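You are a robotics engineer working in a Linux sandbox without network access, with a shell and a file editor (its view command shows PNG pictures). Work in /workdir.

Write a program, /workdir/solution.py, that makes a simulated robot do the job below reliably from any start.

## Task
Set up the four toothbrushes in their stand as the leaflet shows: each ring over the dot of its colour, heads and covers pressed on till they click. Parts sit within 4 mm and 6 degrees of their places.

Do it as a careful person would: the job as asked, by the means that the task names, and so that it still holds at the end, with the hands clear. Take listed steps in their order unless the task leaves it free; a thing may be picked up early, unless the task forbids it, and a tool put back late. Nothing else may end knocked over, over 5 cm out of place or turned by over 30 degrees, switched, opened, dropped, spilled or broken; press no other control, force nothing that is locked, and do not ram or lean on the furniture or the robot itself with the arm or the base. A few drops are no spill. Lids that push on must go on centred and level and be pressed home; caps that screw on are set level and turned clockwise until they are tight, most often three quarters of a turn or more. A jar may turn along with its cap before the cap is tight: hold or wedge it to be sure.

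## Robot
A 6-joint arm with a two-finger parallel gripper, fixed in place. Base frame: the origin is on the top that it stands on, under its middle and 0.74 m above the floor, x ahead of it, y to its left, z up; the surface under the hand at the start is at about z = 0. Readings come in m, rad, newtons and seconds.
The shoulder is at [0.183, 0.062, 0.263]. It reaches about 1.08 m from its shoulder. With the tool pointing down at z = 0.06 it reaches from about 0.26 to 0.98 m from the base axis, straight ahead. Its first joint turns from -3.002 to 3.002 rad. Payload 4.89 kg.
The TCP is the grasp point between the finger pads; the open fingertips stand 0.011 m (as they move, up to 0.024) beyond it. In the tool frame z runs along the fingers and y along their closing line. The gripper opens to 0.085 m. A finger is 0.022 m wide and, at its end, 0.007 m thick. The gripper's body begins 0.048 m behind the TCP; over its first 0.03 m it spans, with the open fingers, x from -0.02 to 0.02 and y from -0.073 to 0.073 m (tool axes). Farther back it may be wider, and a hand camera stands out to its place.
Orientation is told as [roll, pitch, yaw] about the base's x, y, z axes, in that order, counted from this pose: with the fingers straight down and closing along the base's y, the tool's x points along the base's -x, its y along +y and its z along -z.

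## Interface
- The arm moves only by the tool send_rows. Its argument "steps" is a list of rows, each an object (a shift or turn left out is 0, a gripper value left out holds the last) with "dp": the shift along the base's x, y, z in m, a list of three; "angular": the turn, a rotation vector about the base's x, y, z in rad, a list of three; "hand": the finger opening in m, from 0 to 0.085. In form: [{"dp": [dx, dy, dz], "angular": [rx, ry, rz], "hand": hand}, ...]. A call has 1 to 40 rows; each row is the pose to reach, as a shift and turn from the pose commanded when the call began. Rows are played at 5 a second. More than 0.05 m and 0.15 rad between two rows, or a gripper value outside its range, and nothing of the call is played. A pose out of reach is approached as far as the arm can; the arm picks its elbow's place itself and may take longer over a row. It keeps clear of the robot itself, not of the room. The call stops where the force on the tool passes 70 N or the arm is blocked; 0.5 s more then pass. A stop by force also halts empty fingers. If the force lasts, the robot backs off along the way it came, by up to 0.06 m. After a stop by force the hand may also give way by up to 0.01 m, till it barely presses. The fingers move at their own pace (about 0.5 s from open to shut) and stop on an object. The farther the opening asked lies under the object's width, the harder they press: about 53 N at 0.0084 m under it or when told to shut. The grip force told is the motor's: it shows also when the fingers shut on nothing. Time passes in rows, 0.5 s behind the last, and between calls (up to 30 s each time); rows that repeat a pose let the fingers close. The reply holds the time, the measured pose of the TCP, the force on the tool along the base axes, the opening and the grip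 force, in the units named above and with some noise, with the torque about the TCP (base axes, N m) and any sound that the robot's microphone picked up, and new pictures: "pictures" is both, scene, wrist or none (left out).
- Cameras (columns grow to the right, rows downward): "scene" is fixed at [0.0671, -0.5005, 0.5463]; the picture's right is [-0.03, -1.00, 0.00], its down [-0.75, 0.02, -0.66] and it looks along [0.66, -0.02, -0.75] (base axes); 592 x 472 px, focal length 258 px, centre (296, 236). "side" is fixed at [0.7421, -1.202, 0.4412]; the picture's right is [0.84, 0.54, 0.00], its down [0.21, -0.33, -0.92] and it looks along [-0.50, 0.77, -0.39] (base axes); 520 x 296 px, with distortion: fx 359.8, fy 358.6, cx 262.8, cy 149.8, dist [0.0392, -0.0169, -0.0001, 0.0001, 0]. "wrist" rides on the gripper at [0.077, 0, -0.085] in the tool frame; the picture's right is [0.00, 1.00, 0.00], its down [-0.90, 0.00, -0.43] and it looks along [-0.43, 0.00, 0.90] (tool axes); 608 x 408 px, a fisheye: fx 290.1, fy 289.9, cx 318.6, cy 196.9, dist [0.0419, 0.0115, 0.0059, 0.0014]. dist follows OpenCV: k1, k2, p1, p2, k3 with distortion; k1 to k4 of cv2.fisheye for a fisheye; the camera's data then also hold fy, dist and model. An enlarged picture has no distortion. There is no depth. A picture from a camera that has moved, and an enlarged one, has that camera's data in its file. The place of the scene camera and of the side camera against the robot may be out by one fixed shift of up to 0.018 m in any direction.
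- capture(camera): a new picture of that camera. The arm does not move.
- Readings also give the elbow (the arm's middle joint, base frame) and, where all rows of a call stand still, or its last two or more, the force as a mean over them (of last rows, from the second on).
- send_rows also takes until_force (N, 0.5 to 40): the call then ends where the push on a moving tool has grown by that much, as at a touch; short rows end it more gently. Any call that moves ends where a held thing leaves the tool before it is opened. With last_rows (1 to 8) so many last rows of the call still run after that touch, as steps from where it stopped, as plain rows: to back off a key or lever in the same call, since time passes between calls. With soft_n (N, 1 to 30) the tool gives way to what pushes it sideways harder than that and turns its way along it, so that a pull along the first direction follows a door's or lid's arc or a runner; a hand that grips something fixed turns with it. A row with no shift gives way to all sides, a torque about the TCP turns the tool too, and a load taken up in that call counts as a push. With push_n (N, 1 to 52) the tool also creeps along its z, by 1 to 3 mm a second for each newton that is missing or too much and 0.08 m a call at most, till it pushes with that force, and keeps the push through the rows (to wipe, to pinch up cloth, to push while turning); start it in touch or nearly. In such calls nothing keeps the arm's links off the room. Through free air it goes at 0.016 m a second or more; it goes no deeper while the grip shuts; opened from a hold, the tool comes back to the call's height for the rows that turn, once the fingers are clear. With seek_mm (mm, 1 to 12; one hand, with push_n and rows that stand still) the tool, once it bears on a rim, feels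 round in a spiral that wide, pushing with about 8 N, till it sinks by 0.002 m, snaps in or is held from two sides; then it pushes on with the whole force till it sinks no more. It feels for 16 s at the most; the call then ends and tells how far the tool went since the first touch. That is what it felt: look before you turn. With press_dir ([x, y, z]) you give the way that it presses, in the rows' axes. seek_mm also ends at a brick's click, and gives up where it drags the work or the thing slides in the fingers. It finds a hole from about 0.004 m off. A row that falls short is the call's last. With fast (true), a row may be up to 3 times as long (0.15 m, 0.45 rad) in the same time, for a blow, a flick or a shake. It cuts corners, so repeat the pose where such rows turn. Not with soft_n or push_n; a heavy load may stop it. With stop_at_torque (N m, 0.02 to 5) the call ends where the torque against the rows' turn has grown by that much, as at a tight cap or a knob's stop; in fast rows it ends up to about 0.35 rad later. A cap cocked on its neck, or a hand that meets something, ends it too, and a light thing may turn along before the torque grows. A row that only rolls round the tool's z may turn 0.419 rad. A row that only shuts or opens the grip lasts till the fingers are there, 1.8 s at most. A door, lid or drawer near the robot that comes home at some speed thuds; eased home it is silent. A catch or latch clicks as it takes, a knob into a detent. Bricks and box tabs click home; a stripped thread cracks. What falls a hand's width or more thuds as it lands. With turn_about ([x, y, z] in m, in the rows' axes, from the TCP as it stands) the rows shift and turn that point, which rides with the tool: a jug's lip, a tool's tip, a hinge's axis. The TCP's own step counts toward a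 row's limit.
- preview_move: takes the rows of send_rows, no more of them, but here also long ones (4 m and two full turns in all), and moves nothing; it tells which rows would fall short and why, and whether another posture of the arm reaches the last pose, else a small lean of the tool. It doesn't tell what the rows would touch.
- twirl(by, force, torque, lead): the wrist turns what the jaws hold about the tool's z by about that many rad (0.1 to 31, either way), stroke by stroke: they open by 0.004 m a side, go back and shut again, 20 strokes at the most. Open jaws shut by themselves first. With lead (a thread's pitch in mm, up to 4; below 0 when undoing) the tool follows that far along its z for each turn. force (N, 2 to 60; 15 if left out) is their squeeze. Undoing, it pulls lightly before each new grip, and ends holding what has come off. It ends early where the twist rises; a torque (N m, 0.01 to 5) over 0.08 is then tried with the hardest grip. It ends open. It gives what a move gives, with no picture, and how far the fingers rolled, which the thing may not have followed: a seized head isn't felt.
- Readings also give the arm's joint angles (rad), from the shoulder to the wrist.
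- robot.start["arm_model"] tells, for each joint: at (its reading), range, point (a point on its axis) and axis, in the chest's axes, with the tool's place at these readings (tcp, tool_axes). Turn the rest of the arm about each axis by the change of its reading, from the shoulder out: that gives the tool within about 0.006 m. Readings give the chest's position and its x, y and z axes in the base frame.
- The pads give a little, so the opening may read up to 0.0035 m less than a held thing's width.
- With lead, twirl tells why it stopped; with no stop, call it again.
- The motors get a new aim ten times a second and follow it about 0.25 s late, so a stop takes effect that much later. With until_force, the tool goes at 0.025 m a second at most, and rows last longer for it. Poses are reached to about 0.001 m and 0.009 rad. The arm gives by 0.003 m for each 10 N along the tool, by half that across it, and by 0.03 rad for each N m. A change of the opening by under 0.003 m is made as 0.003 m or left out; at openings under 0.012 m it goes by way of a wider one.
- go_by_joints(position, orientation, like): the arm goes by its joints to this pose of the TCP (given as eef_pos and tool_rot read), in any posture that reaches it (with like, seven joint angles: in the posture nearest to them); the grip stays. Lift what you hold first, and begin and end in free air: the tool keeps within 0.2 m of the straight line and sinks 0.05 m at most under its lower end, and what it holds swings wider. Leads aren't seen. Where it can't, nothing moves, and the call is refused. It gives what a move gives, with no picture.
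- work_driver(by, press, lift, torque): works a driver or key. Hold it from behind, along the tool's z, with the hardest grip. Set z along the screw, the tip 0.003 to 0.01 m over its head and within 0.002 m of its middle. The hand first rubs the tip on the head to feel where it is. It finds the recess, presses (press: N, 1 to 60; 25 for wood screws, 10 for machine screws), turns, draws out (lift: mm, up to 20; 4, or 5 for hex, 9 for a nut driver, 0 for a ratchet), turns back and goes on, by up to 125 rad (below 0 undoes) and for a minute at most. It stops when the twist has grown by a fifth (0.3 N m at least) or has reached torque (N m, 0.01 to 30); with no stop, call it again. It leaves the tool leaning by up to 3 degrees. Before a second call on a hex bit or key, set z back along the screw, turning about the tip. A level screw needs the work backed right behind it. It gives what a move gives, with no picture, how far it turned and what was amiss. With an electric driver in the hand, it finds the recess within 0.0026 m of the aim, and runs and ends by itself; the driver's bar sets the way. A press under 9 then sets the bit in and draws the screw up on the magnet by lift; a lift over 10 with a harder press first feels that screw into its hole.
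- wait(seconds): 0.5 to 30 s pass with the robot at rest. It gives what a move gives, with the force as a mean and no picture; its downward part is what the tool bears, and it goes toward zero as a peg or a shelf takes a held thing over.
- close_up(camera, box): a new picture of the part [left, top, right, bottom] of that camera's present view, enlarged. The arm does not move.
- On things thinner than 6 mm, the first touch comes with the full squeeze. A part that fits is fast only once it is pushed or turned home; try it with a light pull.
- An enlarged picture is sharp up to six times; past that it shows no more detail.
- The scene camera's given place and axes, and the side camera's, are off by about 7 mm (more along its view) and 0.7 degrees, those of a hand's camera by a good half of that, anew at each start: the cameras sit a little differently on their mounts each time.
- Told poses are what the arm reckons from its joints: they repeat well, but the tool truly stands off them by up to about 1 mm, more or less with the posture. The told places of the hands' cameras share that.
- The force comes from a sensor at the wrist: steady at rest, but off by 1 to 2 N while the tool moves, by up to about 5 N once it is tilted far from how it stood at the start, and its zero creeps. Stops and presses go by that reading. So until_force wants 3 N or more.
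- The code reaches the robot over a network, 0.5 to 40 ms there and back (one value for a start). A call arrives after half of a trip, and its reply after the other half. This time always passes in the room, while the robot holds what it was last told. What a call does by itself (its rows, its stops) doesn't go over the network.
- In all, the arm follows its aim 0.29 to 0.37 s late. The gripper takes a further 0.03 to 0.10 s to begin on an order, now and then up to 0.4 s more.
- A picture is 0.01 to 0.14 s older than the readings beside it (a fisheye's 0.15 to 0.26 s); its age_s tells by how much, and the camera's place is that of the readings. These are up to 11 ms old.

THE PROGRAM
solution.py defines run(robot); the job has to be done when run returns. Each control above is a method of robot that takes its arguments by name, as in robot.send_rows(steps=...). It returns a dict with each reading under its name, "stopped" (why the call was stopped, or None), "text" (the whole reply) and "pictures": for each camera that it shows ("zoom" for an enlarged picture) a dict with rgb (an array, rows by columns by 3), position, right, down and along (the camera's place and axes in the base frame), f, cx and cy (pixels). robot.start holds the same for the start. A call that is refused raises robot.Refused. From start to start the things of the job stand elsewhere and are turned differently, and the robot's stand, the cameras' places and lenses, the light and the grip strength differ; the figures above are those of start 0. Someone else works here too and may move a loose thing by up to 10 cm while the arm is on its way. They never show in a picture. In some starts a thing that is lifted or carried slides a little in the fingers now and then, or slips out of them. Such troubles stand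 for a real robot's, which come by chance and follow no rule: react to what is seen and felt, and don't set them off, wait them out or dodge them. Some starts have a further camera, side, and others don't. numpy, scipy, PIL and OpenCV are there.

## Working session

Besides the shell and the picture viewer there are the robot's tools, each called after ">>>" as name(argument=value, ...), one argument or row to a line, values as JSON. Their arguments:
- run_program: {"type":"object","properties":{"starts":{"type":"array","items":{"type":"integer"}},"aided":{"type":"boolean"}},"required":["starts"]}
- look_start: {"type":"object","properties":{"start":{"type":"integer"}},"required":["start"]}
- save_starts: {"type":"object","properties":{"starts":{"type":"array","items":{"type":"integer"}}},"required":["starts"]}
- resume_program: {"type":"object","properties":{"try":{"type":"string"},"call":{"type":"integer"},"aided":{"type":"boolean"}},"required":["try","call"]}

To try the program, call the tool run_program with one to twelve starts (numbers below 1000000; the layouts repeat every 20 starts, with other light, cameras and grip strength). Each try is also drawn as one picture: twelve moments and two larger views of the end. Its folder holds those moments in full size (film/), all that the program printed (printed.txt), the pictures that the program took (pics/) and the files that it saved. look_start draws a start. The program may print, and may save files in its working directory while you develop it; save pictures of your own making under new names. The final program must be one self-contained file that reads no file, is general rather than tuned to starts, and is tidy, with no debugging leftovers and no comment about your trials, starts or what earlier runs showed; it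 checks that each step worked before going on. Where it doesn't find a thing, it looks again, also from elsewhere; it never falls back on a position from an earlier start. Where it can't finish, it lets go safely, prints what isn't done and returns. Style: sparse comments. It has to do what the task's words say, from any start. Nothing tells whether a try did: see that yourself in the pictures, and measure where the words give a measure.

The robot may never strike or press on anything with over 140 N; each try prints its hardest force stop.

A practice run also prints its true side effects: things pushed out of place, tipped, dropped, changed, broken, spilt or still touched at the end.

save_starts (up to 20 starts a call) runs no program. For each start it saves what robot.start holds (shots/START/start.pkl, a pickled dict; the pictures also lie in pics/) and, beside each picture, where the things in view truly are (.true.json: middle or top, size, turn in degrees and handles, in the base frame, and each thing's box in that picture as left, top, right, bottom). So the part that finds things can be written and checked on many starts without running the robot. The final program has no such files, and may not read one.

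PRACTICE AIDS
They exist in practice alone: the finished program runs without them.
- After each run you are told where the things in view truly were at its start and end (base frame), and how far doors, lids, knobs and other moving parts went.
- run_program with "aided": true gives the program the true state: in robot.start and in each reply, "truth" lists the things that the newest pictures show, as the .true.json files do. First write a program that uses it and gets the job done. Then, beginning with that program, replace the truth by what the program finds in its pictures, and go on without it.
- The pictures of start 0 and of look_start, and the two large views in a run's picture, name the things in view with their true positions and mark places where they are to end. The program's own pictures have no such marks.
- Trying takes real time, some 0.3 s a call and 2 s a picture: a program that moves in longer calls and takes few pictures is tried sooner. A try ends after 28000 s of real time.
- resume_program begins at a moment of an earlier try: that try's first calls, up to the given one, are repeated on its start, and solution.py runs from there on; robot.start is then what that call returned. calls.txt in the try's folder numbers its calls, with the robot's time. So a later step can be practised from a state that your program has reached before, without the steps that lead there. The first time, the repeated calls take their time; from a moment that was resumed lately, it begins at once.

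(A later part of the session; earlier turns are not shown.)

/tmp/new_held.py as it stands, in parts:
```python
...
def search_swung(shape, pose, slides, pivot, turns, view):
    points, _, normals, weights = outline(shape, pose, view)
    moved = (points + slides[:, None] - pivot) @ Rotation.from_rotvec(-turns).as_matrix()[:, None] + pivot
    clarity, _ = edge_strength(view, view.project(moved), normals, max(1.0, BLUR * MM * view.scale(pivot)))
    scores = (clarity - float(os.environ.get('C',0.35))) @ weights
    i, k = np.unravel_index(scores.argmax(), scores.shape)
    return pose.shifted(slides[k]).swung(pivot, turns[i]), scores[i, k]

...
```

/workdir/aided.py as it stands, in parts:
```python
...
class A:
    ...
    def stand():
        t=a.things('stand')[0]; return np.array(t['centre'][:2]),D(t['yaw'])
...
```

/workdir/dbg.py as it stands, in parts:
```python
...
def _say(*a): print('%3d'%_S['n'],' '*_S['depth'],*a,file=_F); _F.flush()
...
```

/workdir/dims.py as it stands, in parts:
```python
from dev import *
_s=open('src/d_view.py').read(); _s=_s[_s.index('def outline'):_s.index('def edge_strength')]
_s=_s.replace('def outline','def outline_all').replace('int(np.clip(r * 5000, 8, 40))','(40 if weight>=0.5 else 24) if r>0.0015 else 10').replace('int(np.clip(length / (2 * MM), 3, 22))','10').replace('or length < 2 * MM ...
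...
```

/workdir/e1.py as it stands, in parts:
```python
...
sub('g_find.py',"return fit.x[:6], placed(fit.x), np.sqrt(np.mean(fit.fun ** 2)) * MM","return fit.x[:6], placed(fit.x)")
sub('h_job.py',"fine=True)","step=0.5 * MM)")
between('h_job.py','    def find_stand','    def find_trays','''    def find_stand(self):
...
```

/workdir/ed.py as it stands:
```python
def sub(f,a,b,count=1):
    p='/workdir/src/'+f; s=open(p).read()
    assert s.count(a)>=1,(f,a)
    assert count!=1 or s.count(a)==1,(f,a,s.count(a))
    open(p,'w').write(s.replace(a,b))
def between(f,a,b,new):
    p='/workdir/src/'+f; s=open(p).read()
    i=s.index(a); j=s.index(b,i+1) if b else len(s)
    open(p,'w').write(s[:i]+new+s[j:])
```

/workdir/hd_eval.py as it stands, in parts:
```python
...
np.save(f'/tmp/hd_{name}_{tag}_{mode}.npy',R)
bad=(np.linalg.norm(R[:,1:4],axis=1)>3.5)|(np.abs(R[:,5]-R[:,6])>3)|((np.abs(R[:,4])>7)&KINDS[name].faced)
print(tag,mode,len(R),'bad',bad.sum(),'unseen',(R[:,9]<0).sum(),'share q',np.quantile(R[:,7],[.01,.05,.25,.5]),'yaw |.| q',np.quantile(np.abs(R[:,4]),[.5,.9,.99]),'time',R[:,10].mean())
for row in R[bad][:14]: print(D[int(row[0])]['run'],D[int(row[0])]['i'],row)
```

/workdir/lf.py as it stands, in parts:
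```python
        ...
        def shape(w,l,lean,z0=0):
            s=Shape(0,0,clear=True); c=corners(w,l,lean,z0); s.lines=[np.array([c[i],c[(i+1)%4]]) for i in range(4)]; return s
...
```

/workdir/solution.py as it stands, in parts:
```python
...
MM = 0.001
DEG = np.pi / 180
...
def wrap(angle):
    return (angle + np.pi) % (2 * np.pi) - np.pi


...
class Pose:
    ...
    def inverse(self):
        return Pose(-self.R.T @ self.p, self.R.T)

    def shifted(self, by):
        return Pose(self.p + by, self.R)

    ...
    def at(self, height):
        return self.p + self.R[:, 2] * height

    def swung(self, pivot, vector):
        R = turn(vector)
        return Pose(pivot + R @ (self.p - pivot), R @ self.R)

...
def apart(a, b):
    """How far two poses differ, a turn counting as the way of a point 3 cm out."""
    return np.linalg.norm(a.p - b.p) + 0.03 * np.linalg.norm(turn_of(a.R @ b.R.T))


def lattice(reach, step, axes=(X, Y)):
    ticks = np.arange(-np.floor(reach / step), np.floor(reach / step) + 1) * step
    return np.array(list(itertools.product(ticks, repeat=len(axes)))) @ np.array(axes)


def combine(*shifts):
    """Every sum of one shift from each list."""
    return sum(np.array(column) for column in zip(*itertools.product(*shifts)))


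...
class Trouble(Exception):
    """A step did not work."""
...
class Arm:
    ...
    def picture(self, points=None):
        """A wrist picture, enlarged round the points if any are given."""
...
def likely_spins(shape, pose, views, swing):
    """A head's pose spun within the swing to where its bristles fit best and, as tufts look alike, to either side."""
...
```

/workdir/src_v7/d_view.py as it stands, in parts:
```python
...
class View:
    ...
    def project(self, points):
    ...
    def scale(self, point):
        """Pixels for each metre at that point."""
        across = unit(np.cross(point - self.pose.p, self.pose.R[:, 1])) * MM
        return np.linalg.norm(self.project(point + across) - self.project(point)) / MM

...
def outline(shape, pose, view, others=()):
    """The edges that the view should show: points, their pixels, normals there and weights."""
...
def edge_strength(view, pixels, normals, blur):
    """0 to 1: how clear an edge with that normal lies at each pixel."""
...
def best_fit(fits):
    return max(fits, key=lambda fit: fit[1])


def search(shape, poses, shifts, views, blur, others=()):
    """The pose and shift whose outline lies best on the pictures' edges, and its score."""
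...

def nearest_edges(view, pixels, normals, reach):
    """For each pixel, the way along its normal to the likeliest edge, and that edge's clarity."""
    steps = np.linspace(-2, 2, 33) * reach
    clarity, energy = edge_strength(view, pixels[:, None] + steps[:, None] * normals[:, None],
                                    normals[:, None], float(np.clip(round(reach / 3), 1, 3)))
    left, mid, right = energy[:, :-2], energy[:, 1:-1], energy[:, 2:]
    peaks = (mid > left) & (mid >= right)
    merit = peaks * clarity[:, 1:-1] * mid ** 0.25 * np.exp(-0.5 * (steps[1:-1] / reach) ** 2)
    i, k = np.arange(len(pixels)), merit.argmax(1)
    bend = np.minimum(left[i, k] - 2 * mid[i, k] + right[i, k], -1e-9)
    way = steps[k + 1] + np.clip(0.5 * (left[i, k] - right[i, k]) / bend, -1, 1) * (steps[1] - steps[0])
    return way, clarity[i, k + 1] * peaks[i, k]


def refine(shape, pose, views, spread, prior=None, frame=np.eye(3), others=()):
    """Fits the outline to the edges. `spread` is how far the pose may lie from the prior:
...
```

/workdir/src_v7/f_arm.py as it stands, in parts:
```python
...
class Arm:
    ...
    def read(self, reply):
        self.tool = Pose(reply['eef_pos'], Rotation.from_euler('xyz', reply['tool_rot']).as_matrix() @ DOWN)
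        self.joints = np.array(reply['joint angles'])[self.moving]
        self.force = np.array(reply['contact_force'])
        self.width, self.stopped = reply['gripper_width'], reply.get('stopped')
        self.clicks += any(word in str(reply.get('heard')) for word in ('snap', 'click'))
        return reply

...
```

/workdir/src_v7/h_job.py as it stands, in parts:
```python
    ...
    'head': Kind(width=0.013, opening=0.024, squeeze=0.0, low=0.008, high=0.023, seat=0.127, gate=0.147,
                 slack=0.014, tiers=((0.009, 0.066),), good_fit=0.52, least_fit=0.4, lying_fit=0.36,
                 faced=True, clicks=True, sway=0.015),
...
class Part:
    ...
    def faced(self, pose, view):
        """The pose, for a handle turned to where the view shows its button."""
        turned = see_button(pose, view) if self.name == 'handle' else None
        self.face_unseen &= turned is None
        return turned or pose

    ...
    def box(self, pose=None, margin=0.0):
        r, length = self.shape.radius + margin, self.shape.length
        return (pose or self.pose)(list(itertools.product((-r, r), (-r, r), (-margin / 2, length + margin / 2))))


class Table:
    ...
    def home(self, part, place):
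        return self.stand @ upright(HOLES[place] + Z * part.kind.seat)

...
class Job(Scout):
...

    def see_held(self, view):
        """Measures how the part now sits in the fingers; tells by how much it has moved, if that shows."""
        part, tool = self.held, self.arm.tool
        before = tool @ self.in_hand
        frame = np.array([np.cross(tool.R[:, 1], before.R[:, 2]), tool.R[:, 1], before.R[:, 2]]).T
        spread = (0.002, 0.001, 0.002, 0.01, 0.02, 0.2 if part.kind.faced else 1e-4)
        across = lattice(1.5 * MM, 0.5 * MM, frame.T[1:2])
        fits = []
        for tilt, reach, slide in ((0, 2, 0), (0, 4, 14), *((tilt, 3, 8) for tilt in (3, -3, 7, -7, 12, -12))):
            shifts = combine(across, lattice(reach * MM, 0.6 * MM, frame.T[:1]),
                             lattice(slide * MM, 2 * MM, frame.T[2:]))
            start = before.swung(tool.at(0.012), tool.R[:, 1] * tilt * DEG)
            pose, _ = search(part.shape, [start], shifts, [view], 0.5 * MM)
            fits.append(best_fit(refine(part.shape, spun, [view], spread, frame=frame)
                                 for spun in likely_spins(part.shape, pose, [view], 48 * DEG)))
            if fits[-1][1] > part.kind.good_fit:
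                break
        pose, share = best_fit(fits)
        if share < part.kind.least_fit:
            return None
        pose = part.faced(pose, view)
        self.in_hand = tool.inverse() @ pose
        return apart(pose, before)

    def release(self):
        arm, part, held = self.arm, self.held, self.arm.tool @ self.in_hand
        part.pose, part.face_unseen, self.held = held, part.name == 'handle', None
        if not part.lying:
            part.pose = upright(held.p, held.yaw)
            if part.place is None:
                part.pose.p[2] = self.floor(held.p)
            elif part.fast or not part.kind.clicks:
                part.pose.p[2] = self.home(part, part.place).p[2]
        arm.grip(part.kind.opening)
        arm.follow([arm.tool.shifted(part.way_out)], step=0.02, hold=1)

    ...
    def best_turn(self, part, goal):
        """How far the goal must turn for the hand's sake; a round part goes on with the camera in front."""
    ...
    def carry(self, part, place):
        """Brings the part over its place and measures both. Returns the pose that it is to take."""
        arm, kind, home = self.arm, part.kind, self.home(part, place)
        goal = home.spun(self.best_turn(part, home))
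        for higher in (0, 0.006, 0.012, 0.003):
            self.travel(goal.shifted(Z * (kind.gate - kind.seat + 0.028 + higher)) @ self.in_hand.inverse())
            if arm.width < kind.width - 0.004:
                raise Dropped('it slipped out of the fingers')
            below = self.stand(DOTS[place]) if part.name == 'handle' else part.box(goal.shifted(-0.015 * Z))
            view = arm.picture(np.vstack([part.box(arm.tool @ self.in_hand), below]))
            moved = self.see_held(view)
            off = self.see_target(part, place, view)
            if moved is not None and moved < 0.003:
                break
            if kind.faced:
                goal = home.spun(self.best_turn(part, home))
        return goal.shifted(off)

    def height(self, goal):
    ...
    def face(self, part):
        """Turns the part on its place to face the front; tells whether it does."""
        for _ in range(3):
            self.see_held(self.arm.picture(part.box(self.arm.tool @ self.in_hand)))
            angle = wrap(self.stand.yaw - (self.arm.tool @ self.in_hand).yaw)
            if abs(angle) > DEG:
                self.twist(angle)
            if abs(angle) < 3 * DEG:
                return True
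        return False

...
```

```bash
cd /workdir && cat > /tmp/e.py <<'E'
from ed import *
sub('d_view.py','''def nearest_edges(''','''def search_swung(shape, poses, slides, pivot, turns, view, chance):
    """For each pose, the slide and then the turn about the pivot that put most of its outline on edges.
    The best come first; `chance` is the share that a wrong outline may get."""
    found, swings = [], Rotation.from_rotvec(-turns).as_matrix()[:, None]
    for pose in poses:
        points, _, normals, weights = outline(shape, pose, view)
        if len(points) >= 12:
            pixels = view.project((points + slides[:, None] - pivot) @ swings + pivot)
            clarity, _ = edge_strength(view, pixels, normals, max(1.0, 0.4 * MM * view.scale(pivot)))
            scores = (clarity - chance) @ weights
            i, k = np.unravel_index(scores.argmax(), scores.shape)
            found.append((pose.shifted(slides[k]).swung(pivot, turns[i]), scores[i, k]))
    return [pose for pose, _ in sorted(found, key=lambda fit: -fit[1])]


def nearest_edges(''')
between('h_job.py','    def see_held(self, view):','    def release(self):','''    def held_guesses(self, before, frame, view):
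        """Rough poses of the held part: as it was, shifted between the pads, and slid and swung in them."""
        part, (ahead, across, along) = self.held, frame.T[:, None]
        for reach, slide in ((2, 0), (4, 14)):
            shifts = combine(lattice(reach * MM, 0.6 * MM, ahead), lattice(1.5 * MM, 0.5 * MM, across),
                             lattice(slide * MM, 2 * MM, along))
            yield search(part.shape, [before], shifts, [view], 0.5 * MM)[0]
        height = (part.kind.low + part.kind.high) / 2
        step = min(0.7 * MM / max(height, part.shape.length - height), 2 * DEG)
        turns = combine(lattice(12 * DEG, step, across), lattice(4 * DEG, step, ahead))
        spins = np.arange(-42, 43, 6) * DEG if part.name == 'head' else [0]
        poses = [before.shifted(-5 * MM * along[0]).spun(a) for a in spins]
        yield from search_swung(part.shape, poses, lattice(10 * MM, 1.2 * MM, along), before.at(height), turns,
                                view, part.kind.least_fit)[:2]

    def see_held(self, view):
        """Measures how the part now sits in the fingers; tells by how much it has moved, if that shows."""
        part, tool = self.held, self.arm.tool
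        before, fits = tool @ self.in_hand, []
        frame = np.array([np.cross(tool.R[:, 1], before.R[:, 2]), tool.R[:, 1], before.R[:, 2]]).T
        spread = (0.002, 0.001, 0.002, 0.01, 0.02, 0.2 if part.kind.faced else 1e-4)
        for guess in self.held_guesses(before, frame, view):
            pose, share = best_fit(refine(part.shape, spun, [view], spread, frame=frame)
                                   for spun in likely_spins(part.shape, guess, [view], 12 * DEG))
            fits.append((pose, (share - part.kind.least_fit) * outline(part.shape, pose, view)[3].sum()))
            if share > part.kind.good_fit:
                break
        pose, evidence = best_fit(fits)
        if evidence <= 0:
            return None
        pose = part.faced(pose, view)
        self.in_hand = tool.inverse() @ pose
        return apart(pose, before)

''')
sub('h_job.py','good_fit=0.52, least_fit=0.4, lying_fit=0.36','good_fit=0.56, least_fit=0.4, lying_fit=0.36')
E
PYTHONPATH=/workdir python3 /tmp/e.py
sed -i 's/for row in R\[bad\]\[:14\]/for row in R[bad][:int(os.environ.get("ROWS",14))]/; s/(np.abs(R\[:,5\]-R\[:,6\])>3)/(np.abs(R[:,5]-np.minimum(R[:,6],180-R[:,6]))>3)/' hd_eval.py
(python3 hd_eval.py head v8 sztr 7; for n in ring cover handle; do echo == $n; ROWS=3 python3 hd_eval.py $n v8; ROWS=3 python3 hd_eval.py $n v8 z 4;  ROWS=3 python3 hd_eval.py $n v8 zt 4; done) 2>&1 | cut -c1-150
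```

```text
v8 sztr 123 bad 1 unseen 0 share q [0.52 0.57 0.61 0.65] yaw |.| q [0.38 0.84 2.42] time 2.21921744395122
034_start43 47 [329.    -1.16   1.    -5.65 -44.54   9.57   1.     0.46  12.    26.38   1.9 ]
== ring
v8  489 bad 1 unseen 0 share q [0.62 0.65 0.71 0.75] yaw |.| q [ 17.81 128.64 172.53] time 0.13923049696114517
053_start2 54 [389.     3.72   2.24  -2.66  -0.06   0.05 179.     0.63   2.     4.8    0.19]
v8 z 120 bad 1 unseen 0 share q [0.59 0.63 0.71 0.76] yaw |.| q [ 38.62 147.85 175.15] time 0.14824644292500003
050_start1 243 [316.    -2.08   0.8   -3.64  84.16   0.89   0.     0.63   2.     9.97   0.18]
v8 zt 120 bad 36 unseen 0 share q [0.58 0.59 0.65 0.71] yaw |.| q [ 38.63 147.87 175.14] time 0.15097883671666665
026_start22 34 [  8.    -0.5   -0.35  -0.15 -28.86   4.76   1.     0.65   2.     2.56   0.19]
026_start23 32 [ 12.     0.57   0.53   1.11 -66.37   4.63   0.     0.65   1.     0.96   0.16]
026_start27 31 [ 28.     0.06  -0.14   0.44 137.63   3.59   0.     0.63   2.     4.39   0.17]
== cover
v8  326 bad 0 unseen 0 share q [0.32 0.36 0.41 0.45] yaw |.| q [  0.5    3.99 111.28] time 0.16262835663190187
v8 z 81 bad 0 unseen 0 share q [0.33 0.36 0.41 0.44] yaw |.| q [  0.63   2.86 123.28] time 0.2182242544444444
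v8 zt 81 bad 2 unseen 1 share q [0.27 0.31 0.39 0.43] yaw |.| q [  0.64   2.86 123.29] time 0.3525446795061728
054_start0 95 [248.    -0.84   0.6    7.32   0.18   2.7    0.     0.23   3.    -1.     0.38]
055_start2 124 [276.    -0.78   0.63  12.38 -72.05   5.08   0.     0.31   3.     1.24   0.37]
== handle
v8  1057 bad 22 unseen 0 share q [0.54 0.59 0.63 0.67] yaw |.| q [ 0.66  1.51 61.94] time 0.12117970979754025
029_start11 62 [133.    -0.19  -0.64   0.57  56.8    0.36   0.     0.64   1.     0.71   0.11]
050_start1 25 [671.    -0.45  -0.11  -1.69  79.16   0.86   1.     0.67   1.     1.85   0.13]
050_start1 71 [674.     1.03  -0.06  -1.66  42.71   0.74   0.     0.64   2.     1.6    0.16]
v8 z 256 bad 0 unseen 0 share q [0.54 0.58 0.63 0.67] yaw |.| q [0.66 1.33 1.87] time 0.16032144459375003
v8 zt 256 bad 11 unseen 2 share q [0.36 0.49 0.57 0.63] yaw |.| q [0.66 1.53 2.14] time 0.4290057165781247
026_start23 17 [28.   -2.25  2.4  -2.05 -2.25  4.78  0.    0.54  2.   13.52  0.19]
027_start23 21 [76.    1.02  0.3  10.18 -0.44  5.54  0.    0.33  3.   -1.    0.59]
027_start24 13 [80.    0.39 -3.59  1.77  1.25  5.54  1.    0.38  3.    8.43  0.59]
```

```bash
cd /workdir && python3 - <<'E'
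import glob,re,collections
C=collections.Counter(); odd=[]
for f in sorted(glob.glob('runs/*/trace.txt')):
    if int(f.split('/')[1][:3])<26: continue
    L=open(f).read().split('\n')
    for i,l in enumerate(L):
        m=re.match(r'\s*\d+(\s+)> carry (\w+)',l)
        if not m: continue
        ms=[]; k=i+1
        while k<len(L) and not re.search(r'> (enter|recover|install)',L[k]):
            if '> see_target' in L[k]:
                mm=re.search(r'= ([\d.]+)$',L[k-1]); ms.append(float(mm.group(1)) if mm else None)
            k+=1
        name=re.sub('blue|pink|green|orange','',m.group(2)); C[name,len(ms)]+=1
        if len(ms)>=3: odd.append((f.split('/')[1],name,ms))
print(sorted(C.items()))
for o in odd: print(o)
E
cat x_drop.py x_cfg.py x_quick.py summ.py
```

```text
[(('cover', 0), 21), (('cover', 1), 403), (('cover', 2), 1), (('cover', 3), 1), (('handle', 0), 109), (('handle', 1), 448), (('handle', 2), 37), (('head', 0), 29), (('head', 1), 406), (('head', 2), 16), (('head', 3), 1), (('ring', 0), 30), (('ring', 1), 475), (('ring', 2), 2), (('ring', 3), 1), (('ring', 4), 2)]
('029_start4', 'ring', [0.0086, 0.0005, 0.0009, 0.0012])
('029_start4', 'ring', [0.0086, 0.0005, 0.0009, 0.0012])
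('029_start4', 'ring', [0.0005, 0.0009, 0.0012])
('044_start217', 'cover', [0.005, 0.0046, 0.0003])
('053_start16', 'head', [0.0173, 0.0046, 0.0011])
# ---- development wrapper: lets parts go on the way
_rng=np.random.default_rng(SEED); _done=set(); _send=Arm.send; _put=Job.put; _plan=dict(left=None)
def _put2(s,part,place):
    key=(part.name,place)
    if key not in _done and _rng.random()<ODDS[part.name]:
        _plan['left']='lift' if _rng.random()<LIFT else 'carry'
    _done.add(key); _plan['calls']=0
    try: return _put(s,part,place)
    finally: _plan['left']=None
def _send2(s,poses,**o):
    if _plan['left']:
        _plan['calls']+=1
        if _plan['calls']==(1 if _plan['left']=='lift' else 2):
            k=int(_rng.integers(1,max(2,len(poses)-1))); k=k if _plan['left']!='lift' else max(k,min(3,len(poses)-2)); wob=np.r_[_rng.uniform(-WOB,WOB,2),0]*(_plan['left']=='lift'); poses=[p.shifted(wob*(i>=k-1)) for i,p in enumerate(poses)]; _plan['left']=None; job=_S['job']; poses=poses[:k+3]
            rows=[{'dp':(p.p-s.aim.p).tolist(),'angular':turn_of(p.R@s.aim.R.T).tolist(),'hand':s.opening if i<k else job.held.kind.width+0.006} for i,p in enumerate(poses)]
            _say('LET GO',job.held.name,'row',k,poses[k].p*1000)
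            try: s.read(s.robot.send_rows(steps=rows))
            except s.robot.Refused: return _send(s,poses,**o)
            s.aim=s.tool
            raise Dropped('test drop')
    return _send(s,poses,**o)
Job.put=_put2; Arm.send=_send2
_run2=run
def run(robot):
    global _rng
    _rng=np.random.default_rng(SEED+int(robot.start['pictures']['scene']['rgb'][::7,::7].sum())); _run2(robot)
SEED=11; LIFT=0.3; WOB=0.003; NSTEPS=4; ODDS=dict(handle=0,ring=0.25,head=0.25,cover=0.25)
_search_for=Job.search_for
def _search2(s,part,place):
    try: return _search_for(s,part,place)
    except Missing: part.tries-=6; raise
Job.search_for=_search2
import sys,re,glob
for d in sorted(glob.glob('/workdir/runs/%s_start*'%sys.argv[1]),key=lambda d:int(d.split('start')[-1])):
    L=open(d+'/trace.txt').read().split('\n'); print('==',d.split('/')[-1]); cur=''; out=[]; last=''; stack=[]; per={}
    for l in L:
        t=l[4:].strip() if len(l)>4 else ''; n=l[:4].strip()
        if t.startswith('> install'): cur=t[10:]
        if t.startswith('LET GO'): out.append('%s [%s] %s'%(n,cur,t))
        if t.startswith('> '):
            stack=[t.split()[1]]
            if stack[0] in('enter','fit_on','carry','search_for','stand_up','park','twist','review','drag'): per.setdefault(cur,{}).setdefault(stack[0],0); per[cur][stack[0]]+=1
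        if t.startswith('!') and t!=last: out.append('%s [%s] %s'%(n,cur,t[2:70]))
        if t.startswith('NEW') and len(sys.argv)>2: out.append('%s [%s] %s'%(n,cur,t))
        if 'Traceback' in l or 'Error' in l: out.append(l[:150])
        m=re.match(r'= (0\.\d+)$',t)
        if m and stack==['see_held'] and float(m[1])>0.003: out.append('%s [%s] slid %s'%(n,cur,m[1]))
        if t=='= None' and stack==['see_held']: out.append('%s [%s] unseen'%(n,cur))
        last=t
    for k,v in per.items():
        odd={a:b for a,b in v.items() if b>1 or a not in('enter','fit_on','carry','twist')}
        if odd: out.append('   %s: %s'%(k,' '.join('%s×%d'%i for i in odd.items())))
    print('\n'.join(out[:40]+out[40:][-6:]))
```

```bash
cd /workdir && cat > /tmp/e.py <<'E'
from ed import *
sub('h_job.py','''            if moved is not None and moved < 0.003:
                break
            if kind.faced:
                goal = home.spun(self.best_turn(part, home))
        return goal.shifted(off)
''','''            if moved is not None and moved < 0.003:
                return goal.shifted(off)
            if kind.faced:
                goal = home.spun(self.best_turn(part, home))
        raise Trouble('it does not sit firmly in the fingers')
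''')
sub('h_job.py','''            self.see_held(self.arm.picture(part.box(self.arm.tool @ self.in_hand)))
            angle = wrap(self.stand.yaw - (self.arm.tool @ self.in_hand).yaw)
''','''            self.see_held(self.arm.picture(part.box(self.arm.tool @ self.in_hand)))
            held = self.arm.tool @ self.in_hand
            if np.linalg.norm((held.p - self.home(part, part.place).p)[:2]) > 0.005:
                part.place = None
                raise Trouble('it missed its place')
            angle = wrap(self.stand.yaw - held.yaw)
''')
E
PYTHONPATH=/workdir python3 /tmp/e.py
cat > x_slide.py <<'E'
# ---- development wrapper: takes parts higher up than the program believes
_grasp=Job.grasp; _seen=set(); _rng3=np.random.default_rng(0)
def _grasp2(s,part,tool):
    if part.place is not None or part.lying or id(part) in _seen or _rng3.random()>dict(head=1,handle=0.4,ring=0.4,cover=0.4)[part.name]: return _grasp(s,part,tool)
    _seen.add(id(part)); up=_rng3.uniform(*dict(head=(5,12),handle=(5,13),ring=(2,5),cover=(5,13))[part.name]); a=_rng3.uniform(-20,20)*(part.name=='head'); t=_rng3.uniform(-4,4)*(part.name=='head')
    _say('LET GO slide',part.name,'%.1f mm spin %.0f tilt %.1f'%(up,a,t))
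    _grasp(s,part,tool.swung(part.pose.at(0.016),tool.R[:,1]*t*DEG).swung(part.pose.p,Z*a*DEG).shifted(Z*up*MM))
    s.in_hand=tool.inverse()@part.pose; s.in_hand.p[1]=0
Job.grasp=_grasp2
_run3=run
def run(robot):
    global _rng3
    _rng3=np.random.default_rng(int(robot.start['pictures']['scene']['rgb'][::7,::7].sum())); _run3(robot)
E
python3 build.py dbg.py x_slide.py && python3 -c "import ast;ast.parse(open('solution.py').read())"
```

```text
(no output)
```

>>> run_program(
  starts=[2,5,8,11,14,17],
  aided=true,
)

```text
start 2: the program ran to its end; ended at 700 s after 395 calls; force stops 0; side effects: none; picture: runs/061_start2/film.png
truly, at the start (base frame, m): toothbrush stand middle [0.328, -0.578, 0.018], turned -4.0 degrees; toothbrush handle middle [0.297, -0.88, 0.078], turned 90.0 degrees; blue marker ring middle [0.393, -0.742, 0.008], turned 119.0 degrees; toothbrush handle middle [0.297, -0.82, 0.078], turned 90.0 degrees; pink marker ring middle [0.373, -0.88, 0.008], turned 90.0 degrees; toothbrush handle middle [0.297, -0.76, 0.078], turned 90.0 degrees; green marker ring middle [0.373, -0.7, 0.008], turned 90.0 degrees; toothbrush handle middle [0.297, -0.7, 0.078], turned 90.0 degrees; orange marker ring middle [0.373, -0.82, 0.008], turned 90.0 degrees; sonic brush head middle [0.374, -0.3, 0.037], turned 90.0 degrees; travel cover middle [0.297, -0.3, 0.047], turned 90.0 degrees; sonic brush head middle [0.374, -0.24, 0.037], turned 90.0 degrees; travel cover middle [0.297, -0.24, 0.047], turned 90.0 degrees; sonic brush head middle [0.374, -0.18, 0.037], turned 90.0 degrees; travel cover middle [0.297, -0.18, 0.047], turned 90.0 degrees; sonic brush head middle [0.374, -0.12, 0.037], turned 90.0 degrees
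truly, at the end (base frame, m): toothbrush stand middle [0.328, -0.578, 0.018], turned -4.0 degrees; toothbrush handle middle [0.358, -0.581, 0.082], turned -5.0 degrees; blue marker ring middle [0.238, -0.572, 0.13], turned 14.0 degrees; toothbrush handle middle [0.299, -0.576, 0.082], turned -5.0 degrees; pink marker ring middle [0.299, -0.576, 0.13], turned -24.0 degrees; toothbrush handle middle [0.418, -0.583, 0.082], turned -4.0 degrees; green marker ring middle [0.358, -0.581, 0.13], turned 56.0 degrees; toothbrush handle middle [0.238, -0.572, 0.082], turned -3.0 degrees; orange marker ring middle [0.417, -0.584, 0.13], turned 82.0 degrees; sonic brush head middle [0.238, -0.573, 0.168], turned -4.0 degrees; travel cover middle [0.238, -0.572, 0.163], turned -14.0 degrees; sonic brush head middle [0.418, -0.584, 0.168], turned -3.0 degrees; travel cover middle [0.418, -0.583, 0.163], turned -85.0 degrees; sonic brush head middle [0.299, -0.577, 0.168], turned -4.0 degrees; travel cover middle [0.299, -0.576, 0.163], turned -23.0 degrees; sonic brush head middle [0.358, -0.582, 0.168], turned -3.0 degrees
real 752 s, cpu 47 s, pictures 98

start 5: the program ran to its end; ended at 1033 s after 576 calls; force stops 0; side effects: none; picture: runs/061_start5/film.png
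truly, at the start (base frame, m): toothbrush stand middle [0.42, -0.538, 0.018], turned 67.0 degrees; toothbrush handle middle [0.293, -0.918, 0.078], turned 90.0 degrees; blue marker ring middle [0.448, -0.861, 0.004], turned -123.0 degrees; toothbrush handle middle [0.294, -0.858, 0.078], turned 90.0 degrees; pink marker ring middle [0.369, -0.918, 0.008], turned 90.0 degrees; toothbrush handle middle [0.294, -0.798, 0.078], turned 90.0 degrees; green marker ring middle [0.37, -0.738, 0.008], turned 90.0 degrees; toothbrush handle middle [0.294, -0.738, 0.078], turned 90.0 degrees; orange marker ring middle [0.448, -0.756, 0.004], turned -2.0 degrees; sonic brush head middle [0.374, -0.35, 0.037], turned 90.0 degrees; travel cover middle [0.297, -0.35, 0.047], turned 90.0 degrees; sonic brush head middle [0.374, -0.29, 0.037], turned 90.0 degrees; travel cover middle [0.297, -0.29, 0.047], turned 90.0 degrees; sonic brush head middle [0.374, -0.23, 0.037], turned 90.0 degrees; travel cover middle [0.297, -0.23, 0.047], turned 90.0 degrees; sonic brush head middle [0.374, -0.17, 0.037], turned 90.0 degrees
truly, at the end (base frame, m): toothbrush stand middle [0.42, -0.538, 0.018], turned 67.0 degrees; toothbrush handle middle [0.384, -0.622, 0.082], turned 66.0 degrees; blue marker ring middle [0.385, -0.622, 0.13], turned -135.0 degrees; toothbrush handle middle [0.408, -0.567, 0.082], turned 66.0 degrees; pink marker ring middle [0.408, -0.567, 0.13], turned 97.0 degrees; toothbrush handle middle [0.432, -0.511, 0.082], turned 67.0 degrees; green marker ring middle [0.432, -0.511, 0.13], turned -7.0 degrees; toothbrush handle middle [0.455, -0.455, 0.082], turned 67.0 degrees; orange marker ring middle [0.455, -0.455, 0.13], turned -23.0 degrees; sonic brush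 head middle [0.456, -0.456, 0.168], turned 67.0 degrees; travel cover middle [0.455, -0.455, 0.163], turned 56.0 degrees; sonic brush head middle [0.432, -0.512, 0.168], turned 66.0 degrees; travel cover middle [0.432, -0.511, 0.163], turned 66.0 degrees; sonic brush head middle [0.409, -0.567, 0.168], turned 67.0 degrees; travel cover middle [0.408, -0.567, 0.163], turned 66.0 degrees; sonic brush head middle [0.385, -0.622, 0.168], turned 67.0 degrees
real 1062 s, cpu 131 s, pictures 151

start 8: the program ran to its end; ended at 637 s after 411 calls; force stops 1, the hardest at 70 N; side effects: none; picture: runs/061_start8/film.png
truly, at the start (base frame, m): toothbrush stand middle [0.394, -0.481, 0.018], turned 126.0 degrees; toothbrush handle middle [0.297, -0.88, 0.078], turned 90.0 degrees; blue marker ring middle [0.373, -0.76, 0.008], turned 90.0 degrees; toothbrush handle middle [0.297, -0.82, 0.078], turned 90.0 degrees; pink marker ring middle [0.373, -0.88, 0.008], turned 90.0 degrees; toothbrush handle middle [0.297, -0.76, 0.078], turned 90.0 degrees; green marker ring middle [0.373, -0.7, 0.008], turned 90.0 degrees; toothbrush handle middle [0.297, -0.7, 0.078], turned 90.0 degrees; orange marker ring middle [0.457, -0.798, 0.004], turned 159.0 degrees; sonic brush head middle [0.374, -0.3, 0.037], turned 90.0 degrees; travel cover middle [0.297, -0.3, 0.047], turned 90.0 degrees; sonic brush head middle [0.374, -0.24, 0.037], turned 90.0 degrees; travel cover middle [0.297, -0.24, 0.047], turned 90.0 degrees; sonic brush head middle [0.374, -0.18, 0.037], turned 90.0 degrees; travel cover middle [0.297, -0.18, 0.047], turned 90.0 degrees; sonic brush head middle [0.374, -0.12, 0.037], turned 90.0 degrees
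truly, at the end (base frame, m): toothbrush stand middle [0.394, -0.481, 0.018], turned 126.0 degrees; toothbrush handle middle [0.445, -0.555, 0.082], turned 125.0 degrees; blue marker ring middle [0.445, -0.555, 0.13], turned 82.0 degrees; toothbrush handle middle [0.411, -0.506, 0.082], turned 126.0 degrees; pink marker ring middle [0.411, -0.506, 0.13], turned 105.0 degrees; toothbrush handle middle [0.376, -0.458, 0.082], turned 125.0 degrees; green marker ring middle [0.376, -0.457, 0.13], turned 136.0 degrees; toothbrush handle middle [0.341, -0.409, 0.082], turned 124.0 degrees; orange marker ring middle [0.341, -0.408, 0.13], turned -127.0 degrees; sonic brush head middle [0.342, -0.408, 0.168], turned 125.0 degrees; travel cover middle [0.341, -0.409, 0.163], turned 46.0 degrees; sonic brush head middle [0.377, -0.457, 0.168], turned 126.0 degrees; travel cover middle [0.376, -0.458, 0.163], turned 34.0 degrees; sonic brush head middle [0.411, -0.505, 0.168], turned 125.0 degrees; travel cover middle [0.411, -0.506, 0.163], turned 35.0 degrees; sonic brush head middle [0.446, -0.555, 0.168], turned 125.0 degrees
real 706 s, cpu 49 s, pictures 103

start 11: the program ran to its end; ended at 677 s after 399 calls; force stops 0; side effects: none; picture: runs/061_start11/film.png
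truly, at the start (base frame, m): toothbrush stand middle [0.329, -0.568, 0.018], turned 7.0 degrees; toothbrush handle middle [0.281, -0.871, 0.078], turned 83.0 degrees; blue marker ring middle [0.393, -0.78, 0.008], turned -85.0 degrees; toothbrush handle middle [0.289, -0.811, 0.078], turned 83.0 degrees; pink marker ring middle [0.356, -0.88, 0.008], turned 83.0 degrees; toothbrush handle middle [0.297, -0.752, 0.078], turned 83.0 degrees; green marker ring middle [0.38, -0.702, 0.008], turned 83.0 degrees; toothbrush handle middle [0.304, -0.692, 0.078], turned 83.0 degrees; orange marker ring middle [0.387, -0.818, 0.008], turned -2.0 degrees; sonic brush head middle [0.374, -0.3, 0.037], turned 90.0 degrees; travel cover middle [0.297, -0.3, 0.047], turned 90.0 degrees; sonic brush head middle [0.374, -0.24, 0.037], turned 90.0 degrees; travel cover middle [0.297, -0.24, 0.047], turned 90.0 degrees; sonic brush head middle [0.374, -0.18, 0.037], turned 90.0 degrees; travel cover middle [0.297, -0.18, 0.047], turned 90.0 degrees; sonic brush head middle [0.374, -0.12, 0.037], turned 90.0 degrees
truly, at the end (base frame, m): toothbrush stand middle [0.329, -0.568, 0.018], turned 7.0 degrees; toothbrush handle middle [0.3, -0.571, 0.082], turned 6.0 degrees; blue marker ring middle [0.24, -0.577, 0.13], turned 150.0 degrees; toothbrush handle middle [0.359, -0.565, 0.082], turned 6.0 degrees; pink marker ring middle [0.3, -0.57, 0.13], turned -31.0 degrees; toothbrush handle middle [0.239, -0.577, 0.082], turned 6.0 degrees; green marker ring middle [0.359, -0.565, 0.13], turned -2.0 degrees; toothbrush handle middle [0.419, -0.557, 0.082], turned 8.0 degrees; orange marker ring middle [0.419, -0.557, 0.13], turned -95.0 degrees; sonic brush head middle [0.419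, -0.558, 0.168], turned 7.0 degrees; travel cover middle [0.419, -0.557, 0.163], turned -74.0 degrees; sonic brush head middle [0.239, -0.578, 0.168], turned 7.0 degrees; travel cover middle [0.239, -0.577, 0.163], turned -74.0 degrees; sonic brush head middle [0.359, -0.566, 0.168], turned 7.0 degrees; travel cover middle [0.359, -0.565, 0.163], turned 130.0 degrees; sonic brush head middle [0.3, -0.571, 0.168], turned 7.0 degrees
real 751 s, cpu 45 s, pictures 92

start 14: the program ran to its end; ended at 659 s after 397 calls; force stops 0; side effects: none; picture: runs/061_start14/film.png
truly, at the start (base frame, m): toothbrush stand middle [0.398, -0.538, 0.018], turned 124.0 degrees; toothbrush handle middle [0.297, -0.93, 0.078], turned 90.0 degrees; blue marker ring middle [0.456, -0.835, 0.004], turned -123.0 degrees; toothbrush handle middle [0.297, -0.87, 0.078], turned 90.0 degrees; pink marker ring middle [0.373, -0.93, 0.008], turned 90.0 degrees; toothbrush handle middle [0.297, -0.81, 0.078], turned 90.0 degrees; green marker ring middle [0.373, -0.75, 0.008], turned 90.0 degrees; toothbrush handle middle [0.297, -0.75, 0.078], turned 90.0 degrees; orange marker ring middle [0.389, -0.792, 0.008], turned 148.0 degrees; sonic brush head middle [0.374, -0.35, 0.037], turned 90.0 degrees; travel cover middle [0.297, -0.35, 0.047], turned 90.0 degrees; sonic brush head middle [0.374, -0.29, 0.037], turned 90.0 degrees; travel cover middle [0.297, -0.29, 0.047], turned 90.0 degrees; sonic brush head middle [0.374, -0.23, 0.037], turned 90.0 degrees; travel cover middle [0.297, -0.23, 0.047], turned 90.0 degrees; sonic brush head middle [0.374, -0.17, 0.037], turned 90.0 degrees
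truly, at the end (base frame, m): toothbrush stand middle [0.398, -0.538, 0.018], turned 124.0 degrees; toothbrush handle middle [0.448, -0.613, 0.082], turned 124.0 degrees; blue marker ring middle [0.448, -0.613, 0.13], turned -38.0 degrees; toothbrush handle middle [0.416, -0.563, 0.082], turned 125.0 degrees; pink marker ring middle [0.415, -0.564, 0.13], turned 164.0 degrees; toothbrush handle middle [0.381, -0.513, 0.082], turned 123.0 degrees; green marker ring middle [0.381, -0.513, 0.13], turned 94.0 degrees; toothbrush handle middle [0.348, -0.464, 0.082], turned 122.0 degrees; orange marker ring middle [0.348, -0.464, 0.13], turned -178.0 degrees; sonic brush head middle [0.349, -0.463, 0.168], turned 125.0 degrees; travel cover middle [0.348, -0.464, 0.163], turned 114.0 degrees; sonic brush head middle [0.381, -0.513, 0.168], turned 125.0 degrees; travel cover middle [0.381, -0.513, 0.163], turned 124.0 degrees; sonic brush head middle [0.416, -0.563, 0.168], turned 125.0 degrees; travel cover middle [0.416, -0.563, 0.163], turned 123.0 degrees; sonic brush head middle [0.449, -0.613, 0.168], turned 124.0 degrees
real 762 s, cpu 63 s, pictures 103

start 17: the program ran to its end; ended at 567 s after 366 calls; force stops 0; side effects: none; picture: runs/061_start17/film.png
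truly, at the start (base frame, m): toothbrush stand middle [0.342, -0.512, 0.018], turned 144.0 degrees; toothbrush handle middle [0.295, -0.864, 0.078], turned 89.0 degrees; blue marker ring middle [0.439, -0.827, 0.004], turned 9.0 degrees; toothbrush handle middle [0.296, -0.804, 0.078], turned 89.0 degrees; pink marker ring middle [0.371, -0.865, 0.008], turned 89.0 degrees; toothbrush handle middle [0.297, -0.744, 0.078], turned 89.0 degrees; green marker ring middle [0.374, -0.685, 0.008], turned 89.0 degrees; toothbrush handle middle [0.298, -0.684, 0.078], turned 89.0 degrees; orange marker ring middle [0.392, -0.811, 0.008], turned -70.0 degrees; sonic brush head middle [0.374, -0.3, 0.037], turned 90.0 degrees; travel cover middle [0.297, -0.3, 0.047], turned 90.0 degrees; sonic brush head middle [0.374, -0.24, 0.037], turned 90.0 degrees; travel cover middle [0.297, -0.24, 0.047], turned 90.0 degrees; sonic brush head middle [0.374, -0.18, 0.037], turned 90.0 degrees; travel cover middle [0.297, -0.18, 0.047], turned 90.0 degrees; sonic brush head middle [0.374, -0.12, 0.037], turned 90.0 degrees
truly, at the end (base frame, m): toothbrush stand middle [0.342, -0.512, 0.018], turned 144.0 degrees; toothbrush handle middle [0.414, -0.565, 0.082], turned 145.0 degrees; blue marker ring middle [0.414, -0.565, 0.13], turned 41.0 degrees; toothbrush handle middle [0.365, -0.53, 0.082], turned 145.0 degrees; pink marker ring middle [0.366, -0.53, 0.13], turned -157.0 degrees; toothbrush handle middle [0.318, -0.494, 0.082], turned 142.0 degrees; green marker ring middle [0.318, -0.494, 0.13], turned 172.0 degrees; toothbrush handle middle [0.27, -0.458, 0.082], turned 145.0 degrees; orange marker ring middle [0.27, -0.458, 0.13], turned -29.0 degrees; sonic brush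 head middle [0.27, -0.457, 0.168], turned 144.0 degrees; travel cover middle [0.27, -0.458, 0.163], turned 63.0 degrees; sonic brush head middle [0.318, -0.494, 0.168], turned 143.0 degrees; travel cover middle [0.318, -0.494, 0.163], turned 53.0 degrees; sonic brush head middle [0.366, -0.529, 0.168], turned 143.0 degrees; travel cover middle [0.365, -0.53, 0.163], turned 53.0 degrees; sonic brush head middle [0.415, -0.564, 0.168], turned 143.0 degrees
real 661 s, cpu 45 s, pictures 93
```

```bash
cd /workdir; python3 summ.py 061 | cut -c1-110; grep -n -B22 -A12 "70 N\|force on" runs/061_start8/trace.txt | cut -c1-170 | head -70
```

```text
== 061_start2
26 [handle 0] LET GO slide handle 7.6 mm spin -0 tilt -0.0
44 [handle 3] LET GO slide handle 5.3 mm spin -0 tilt -0.0
100 [bluering 0] LET GO slide ring 3.3 mm spin 0 tilt 0.0
138 [pinkring 1] LET GO slide ring 2.6 mm spin 0 tilt 0.0
160 [greenring 2] LET GO slide ring 3.8 mm spin -0 tilt 0.0
189 [head 0] LET GO slide head 6.5 mm spin -9 tilt -1.8
213 [head 3] LET GO slide head 9.9 mm spin 17 tilt 1.3
240 [head 1] LET GO slide head 7.2 mm spin 3 tilt 2.4
265 [head 2] LET GO slide head 5.5 mm spin -12 tilt 3.6
311 [cover 3] LET GO slide cover 6.3 mm spin -0 tilt -0.0
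361 [cover 2] LET GO slide cover 6.5 mm spin 0 tilt 0.0
   greenring 2: carry×2 enter×2
== 061_start5
41 [handle 2] LET GO slide handle 5.7 mm spin 0 tilt 0.0
58 [handle 1] LET GO slide handle 12.9 mm spin 0 tilt -0.0
91 [handle 0] LET GO slide handle 9.8 mm spin 0 tilt -0.0
91 [handle 0] Trouble('the arm could not get there')
139 [greenring 2] LET GO slide ring 3.5 mm spin -0 tilt 0.0
144 [greenring 2] Dropped('it slipped out of the fingers')
199 [pinkring 1] LET GO slide ring 4.8 mm spin -0 tilt -0.0
203 [pinkring 1] Trouble('the fingers did not close on it')
259 [head 3] LET GO slide head 6.8 mm spin -7 tilt -3.0
286 [head 2] LET GO slide head 11.2 mm spin 8 tilt -1.7
318 [head 1] LET GO slide head 7.7 mm spin -6 tilt -3.1
347 [head 0] LET GO slide head 6.1 mm spin 20 tilt 3.7
379 [head 0] Trouble('it is not where it was')
492 [cover 2] LET GO slide cover 5.8 mm spin 0 tilt 0.0
518 [cover 1] LET GO slide cover 8.2 mm spin 0 tilt 0.0
   handle 0: fit_on×2 review×1
   greenring 2: fit_on×2 carry×2 review×1 search_for×1
   pinkring 1: fit_on×2 review×1
   head 0: fit_on×2 carry×2 enter×2 review×1 search_for×1 stand_up×1 park×1
== 061_start8
43 [handle 2] LET GO slide handle 9.1 mm spin -0 tilt 0.0
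63 [handle 1] LET GO slide handle 8.1 mm spin 0 tilt -0.0
119 [greenring 2] LET GO slide ring 4.5 mm spin -0 tilt 0.0
123 [greenring 2] Trouble('the fingers did not close on it')
194 [head 3] LET GO slide head 10.8 mm spin 16 tilt -2.6
220 [head 2] LET GO slide head 11.7 mm spin -14 tilt -2.4
246 [head 1] LET GO slide head 7.1 mm spin -15 tilt 0.1
273 [head 0] LET GO slide head 9.5 mm spin 10 tilt -2.6
300 [cover 3] LET GO slide cover 6.2 mm spin -0 tilt -0.0
323 [cover 2] LET GO slide cover 8.5 mm spin 0 tilt -0.0
350 [cover 1] LET GO slide cover 6.7 mm spin 0 tilt -0.0
377 [cover 0] LET GO slide cover 9.5 mm spin 0 tilt 0.0
   greenring 2: fit_on×2 review×1
== 061_start11
43 [handle 0] LET GO slide handle 5.8 mm spin -0 tilt 0.0
135 [greenring 2] LET GO slide ring 3.0 mm spin -0 tilt 0.0
173 [head 3] LET GO slide head 6.7 mm spin -17 tilt 3.3
201 [head 0] LET GO slide head 7.9 mm spin 10 tilt -3.1
229 [head 2] LET GO slide head 6.3 mm spin 13 tilt -2.1
254 [head 1] LET GO slide head 9.3 mm spin -2 tilt 2.2
278 [cover 3] LET GO slide cover 10.2 mm spin 0 tilt 0.0
== 061_start14
41 [handle 2] LET GO slide handle 7.7 mm spin -0 tilt -0.0
62 [handle 1] LET GO slide handle 7.1 mm spin -0 tilt 0.0
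62 [handle 1] Trouble('the arm could not get there')
92 [handle 0] LET GO slide handle 11.0 mm spin 0 tilt 0.0
183 [head 3] LET GO slide head 11.6 mm spin -5 tilt -1.7
209 [head 2] LET GO slide head 11.5 mm spin 0 tilt -3.3
236 [head 1] LET GO slide head 11.7 mm spin -12 tilt 1.9
263 [head 0] LET GO slide head 9.8 mm spin 16 tilt -1.8
296 [cover 3] LET GO slide cover 9.0 mm spin -0 tilt -0.0
318 [cover 2] LET GO slide cover 5.8 mm spin 0 tilt 0.0
   handle 1: fit_on×2 review×1
== 061_start17
110 [greenring 2] LET GO slide ring 4.6 mm spin -0 tilt 0.0
129 [pinkring 1] LET GO slide ring 3.8 mm spin 0 tilt -0.0
160 [head 3] LET GO slide head 8.8 mm spin -15 tilt -2.3
185 [head 2] LET GO slide head 10.6 mm spin 9 tilt 1.3
210 [head 1] LET GO slide head 8.6 mm spin -4 tilt -2.5
237 [head 0] LET GO slide head 8.0 mm spin 7 tilt -3.3
284 [cover 2] LET GO slide cover 10.5 mm spin 0 tilt -0.0
309 [cover 1] LET GO slide cover 11.1 mm spin 0 tilt 0.0
333 [cover 0] LET GO slide cover 6.5 mm spin 0 tilt -0.0
90- 29       > best_turn handle
91- 29        = 0.0000
92- 30       . 11 rows [ 341.7 -409.   173.1] F [-0.1  0.2 -0.8] w 26.3  
93- 31       picture 13
94- 31       > see_held 
95- 31        > held_guesses [[-409.8  912.2   -3.6]
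96- [-912.2 -409.8   -0.6]
97- [  -2.     1.  1000. ]] 
98- 31         = <generator object Job.held_guesses at 0x7f57eb1fe140>
99- 31        fit handle [ 342.7 -408.4   61.5] yaw 35.8 tilt 0.6 share 0.63 | err [ 0.2  0.2 -2. ] yaw -0.2 (tilt 0)
100- 31        button 36.2 err 0.2
101- 31        = 0.0023
102- 31       > see_target handle 3 
103- 31        fit stand [ 393.9 -481.5   -1.1] yaw 35.8 tilt 0.0 share 0.97 | err [-0.1 -0.5 -1.1] yaw -0.2 (tilt 0)
104- 31        = [-0. -0.  0.]
105- 31       = [ 341.3 -408.4    6.9] yaw 35.8 tilt 0.0
106- 31      > enter handle
107- 32       . 3 rows [ 340.8 -408.6  148.5] F [ 0.5 -0.7 -0.6] w 26.3  
108- 33       . 2 rows [ 341.9 -408.3  148.1] F [ 0.4 -0.2 -0.7] w 26.3  
109- 34       . 2 rows [ 342.  -408.3  147.8] F [ 0.1  0.1 -0.8] w 26.3  
110- 35       . 2 rows [ 342.  -408.   148.8] F [ 0.5  0.3 -1.3] w 26.3  
111- 36       . 2 rows [ 341.6 -407.7  142.5] F [ 0.2  0.5 -1.4] w 26.3  
112: 37       . 11 rows [ 341.8 -407.8  118.1] F [ 0.5 -0.5  0.5] w 26.3  stopped in row 11: the force on the tool changed by as much as was ask
113- 37       = True
114- 37     > face handle
115- 38      picture 14
116- 38      > see_held 
117- 38       > held_guesses [[-419.7  907.6    6.1]
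118- [-907.5 -419.8   14.9]
119- [  16.1   -2.   999.9]] 
120- 38        = <generator object Job.held_guesses at 0x7f57eb1fe140>
121- 38       fit handle [ 341.  -409.2    6.4] yaw 35.4 tilt 0.5 share 0.63 | err [-0.8 -0.6 -2.1] yaw 0.4 (tilt 1)
122- 38       button 35.5 err 0.5
123- 38       = 0.0008
124- 38      = True
--
170- 49       > best_turn handle
171- 49        = 0.0000
172- 50       . 6 rows [ 377.5 -457.4  190.4] F [ 0.7 -0.3 -1.1] w 26.0  
173- 51       picture 18
174- 51       > see_held 
175- 51        > held_guesses [[-996.9   78.5    1.6]
176- [ -78.5 -996.9    5.6]
177- [   2.     0.  1000. ]] 
178- 51         = <generator object Job.held_guesses at 0x7f57eb1fe140>
179- 51        fit handle [ 377.1 -457.9   69. ] yaw 35.5 tilt 0.4 share 0.68 | err [ 0.1 -0.5 -1.5] yaw 0.5 (tilt 1)
180- 51        button 35.4 err 0.4
181- 51        = 0.0010
182- 51       > see_target handle 2 
183- 51        fit stand [ 394.  -481.4   -1.1] yaw 35.8 tilt 0.0 share 0.97 | err [-0.  -0.4 -1.1] yaw -0.2 (tilt 0)
184- 51        = [ 0. -0.  0.]
185- 51       = [ 376.4 -457.1    6.9] yaw 35.8 tilt 0.0
186- 51      > enter handle
187- 52       . 3 rows [ 376.4 -456.5  158.5] F [ 0.8  0.  -0.9] w 26.0  
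188- 53       . 2 rows [ 378.9 -457.2  158.4] F [ 0.   0.4 -1.2] w 26.0  
189- 54       . 2 rows [ 377.5 -457.   158.7] F [ 0.3  0.1 -0.9] w 26.0  
190- 55       . 2 rows [ 378.  -458.9  158.4] F [ 0.3 -0.2 -1. ] w 26.0  
191- 56       . 2 rows [ 378.  -458.8  152.8] F [-0.1  0.1 -0.8] w 26.0  
192: 57       . 11 rows [ 378.3 -459.2  128.2] F [0.3 1.  1. ] w 26.0  stopped in row 11: the force on the tool changed by as much as was ask
193- 57       = True
194- 57     > face handle
195- 58      picture 19
196- 58      > see_held 
197- 58       > held_guesses [[-996.1   87.1   11.4]
198- [ -87.3 -996.1   -9.6]
199- [  10.5  -17.   999.9]] 
200- 58        = <generator object Job.held_guesses at 0x7f57eb1fe140>
201- 58       fit handle [ 376.8 -457.5    6.5] yaw 36.0 tilt 0.8 share 0.64 | err [ 0.4 -0.3 -2. ] yaw 0.0 (tilt 1)
202- 58       button 36.0 err -0.0
203- 58       = 0.0007
```

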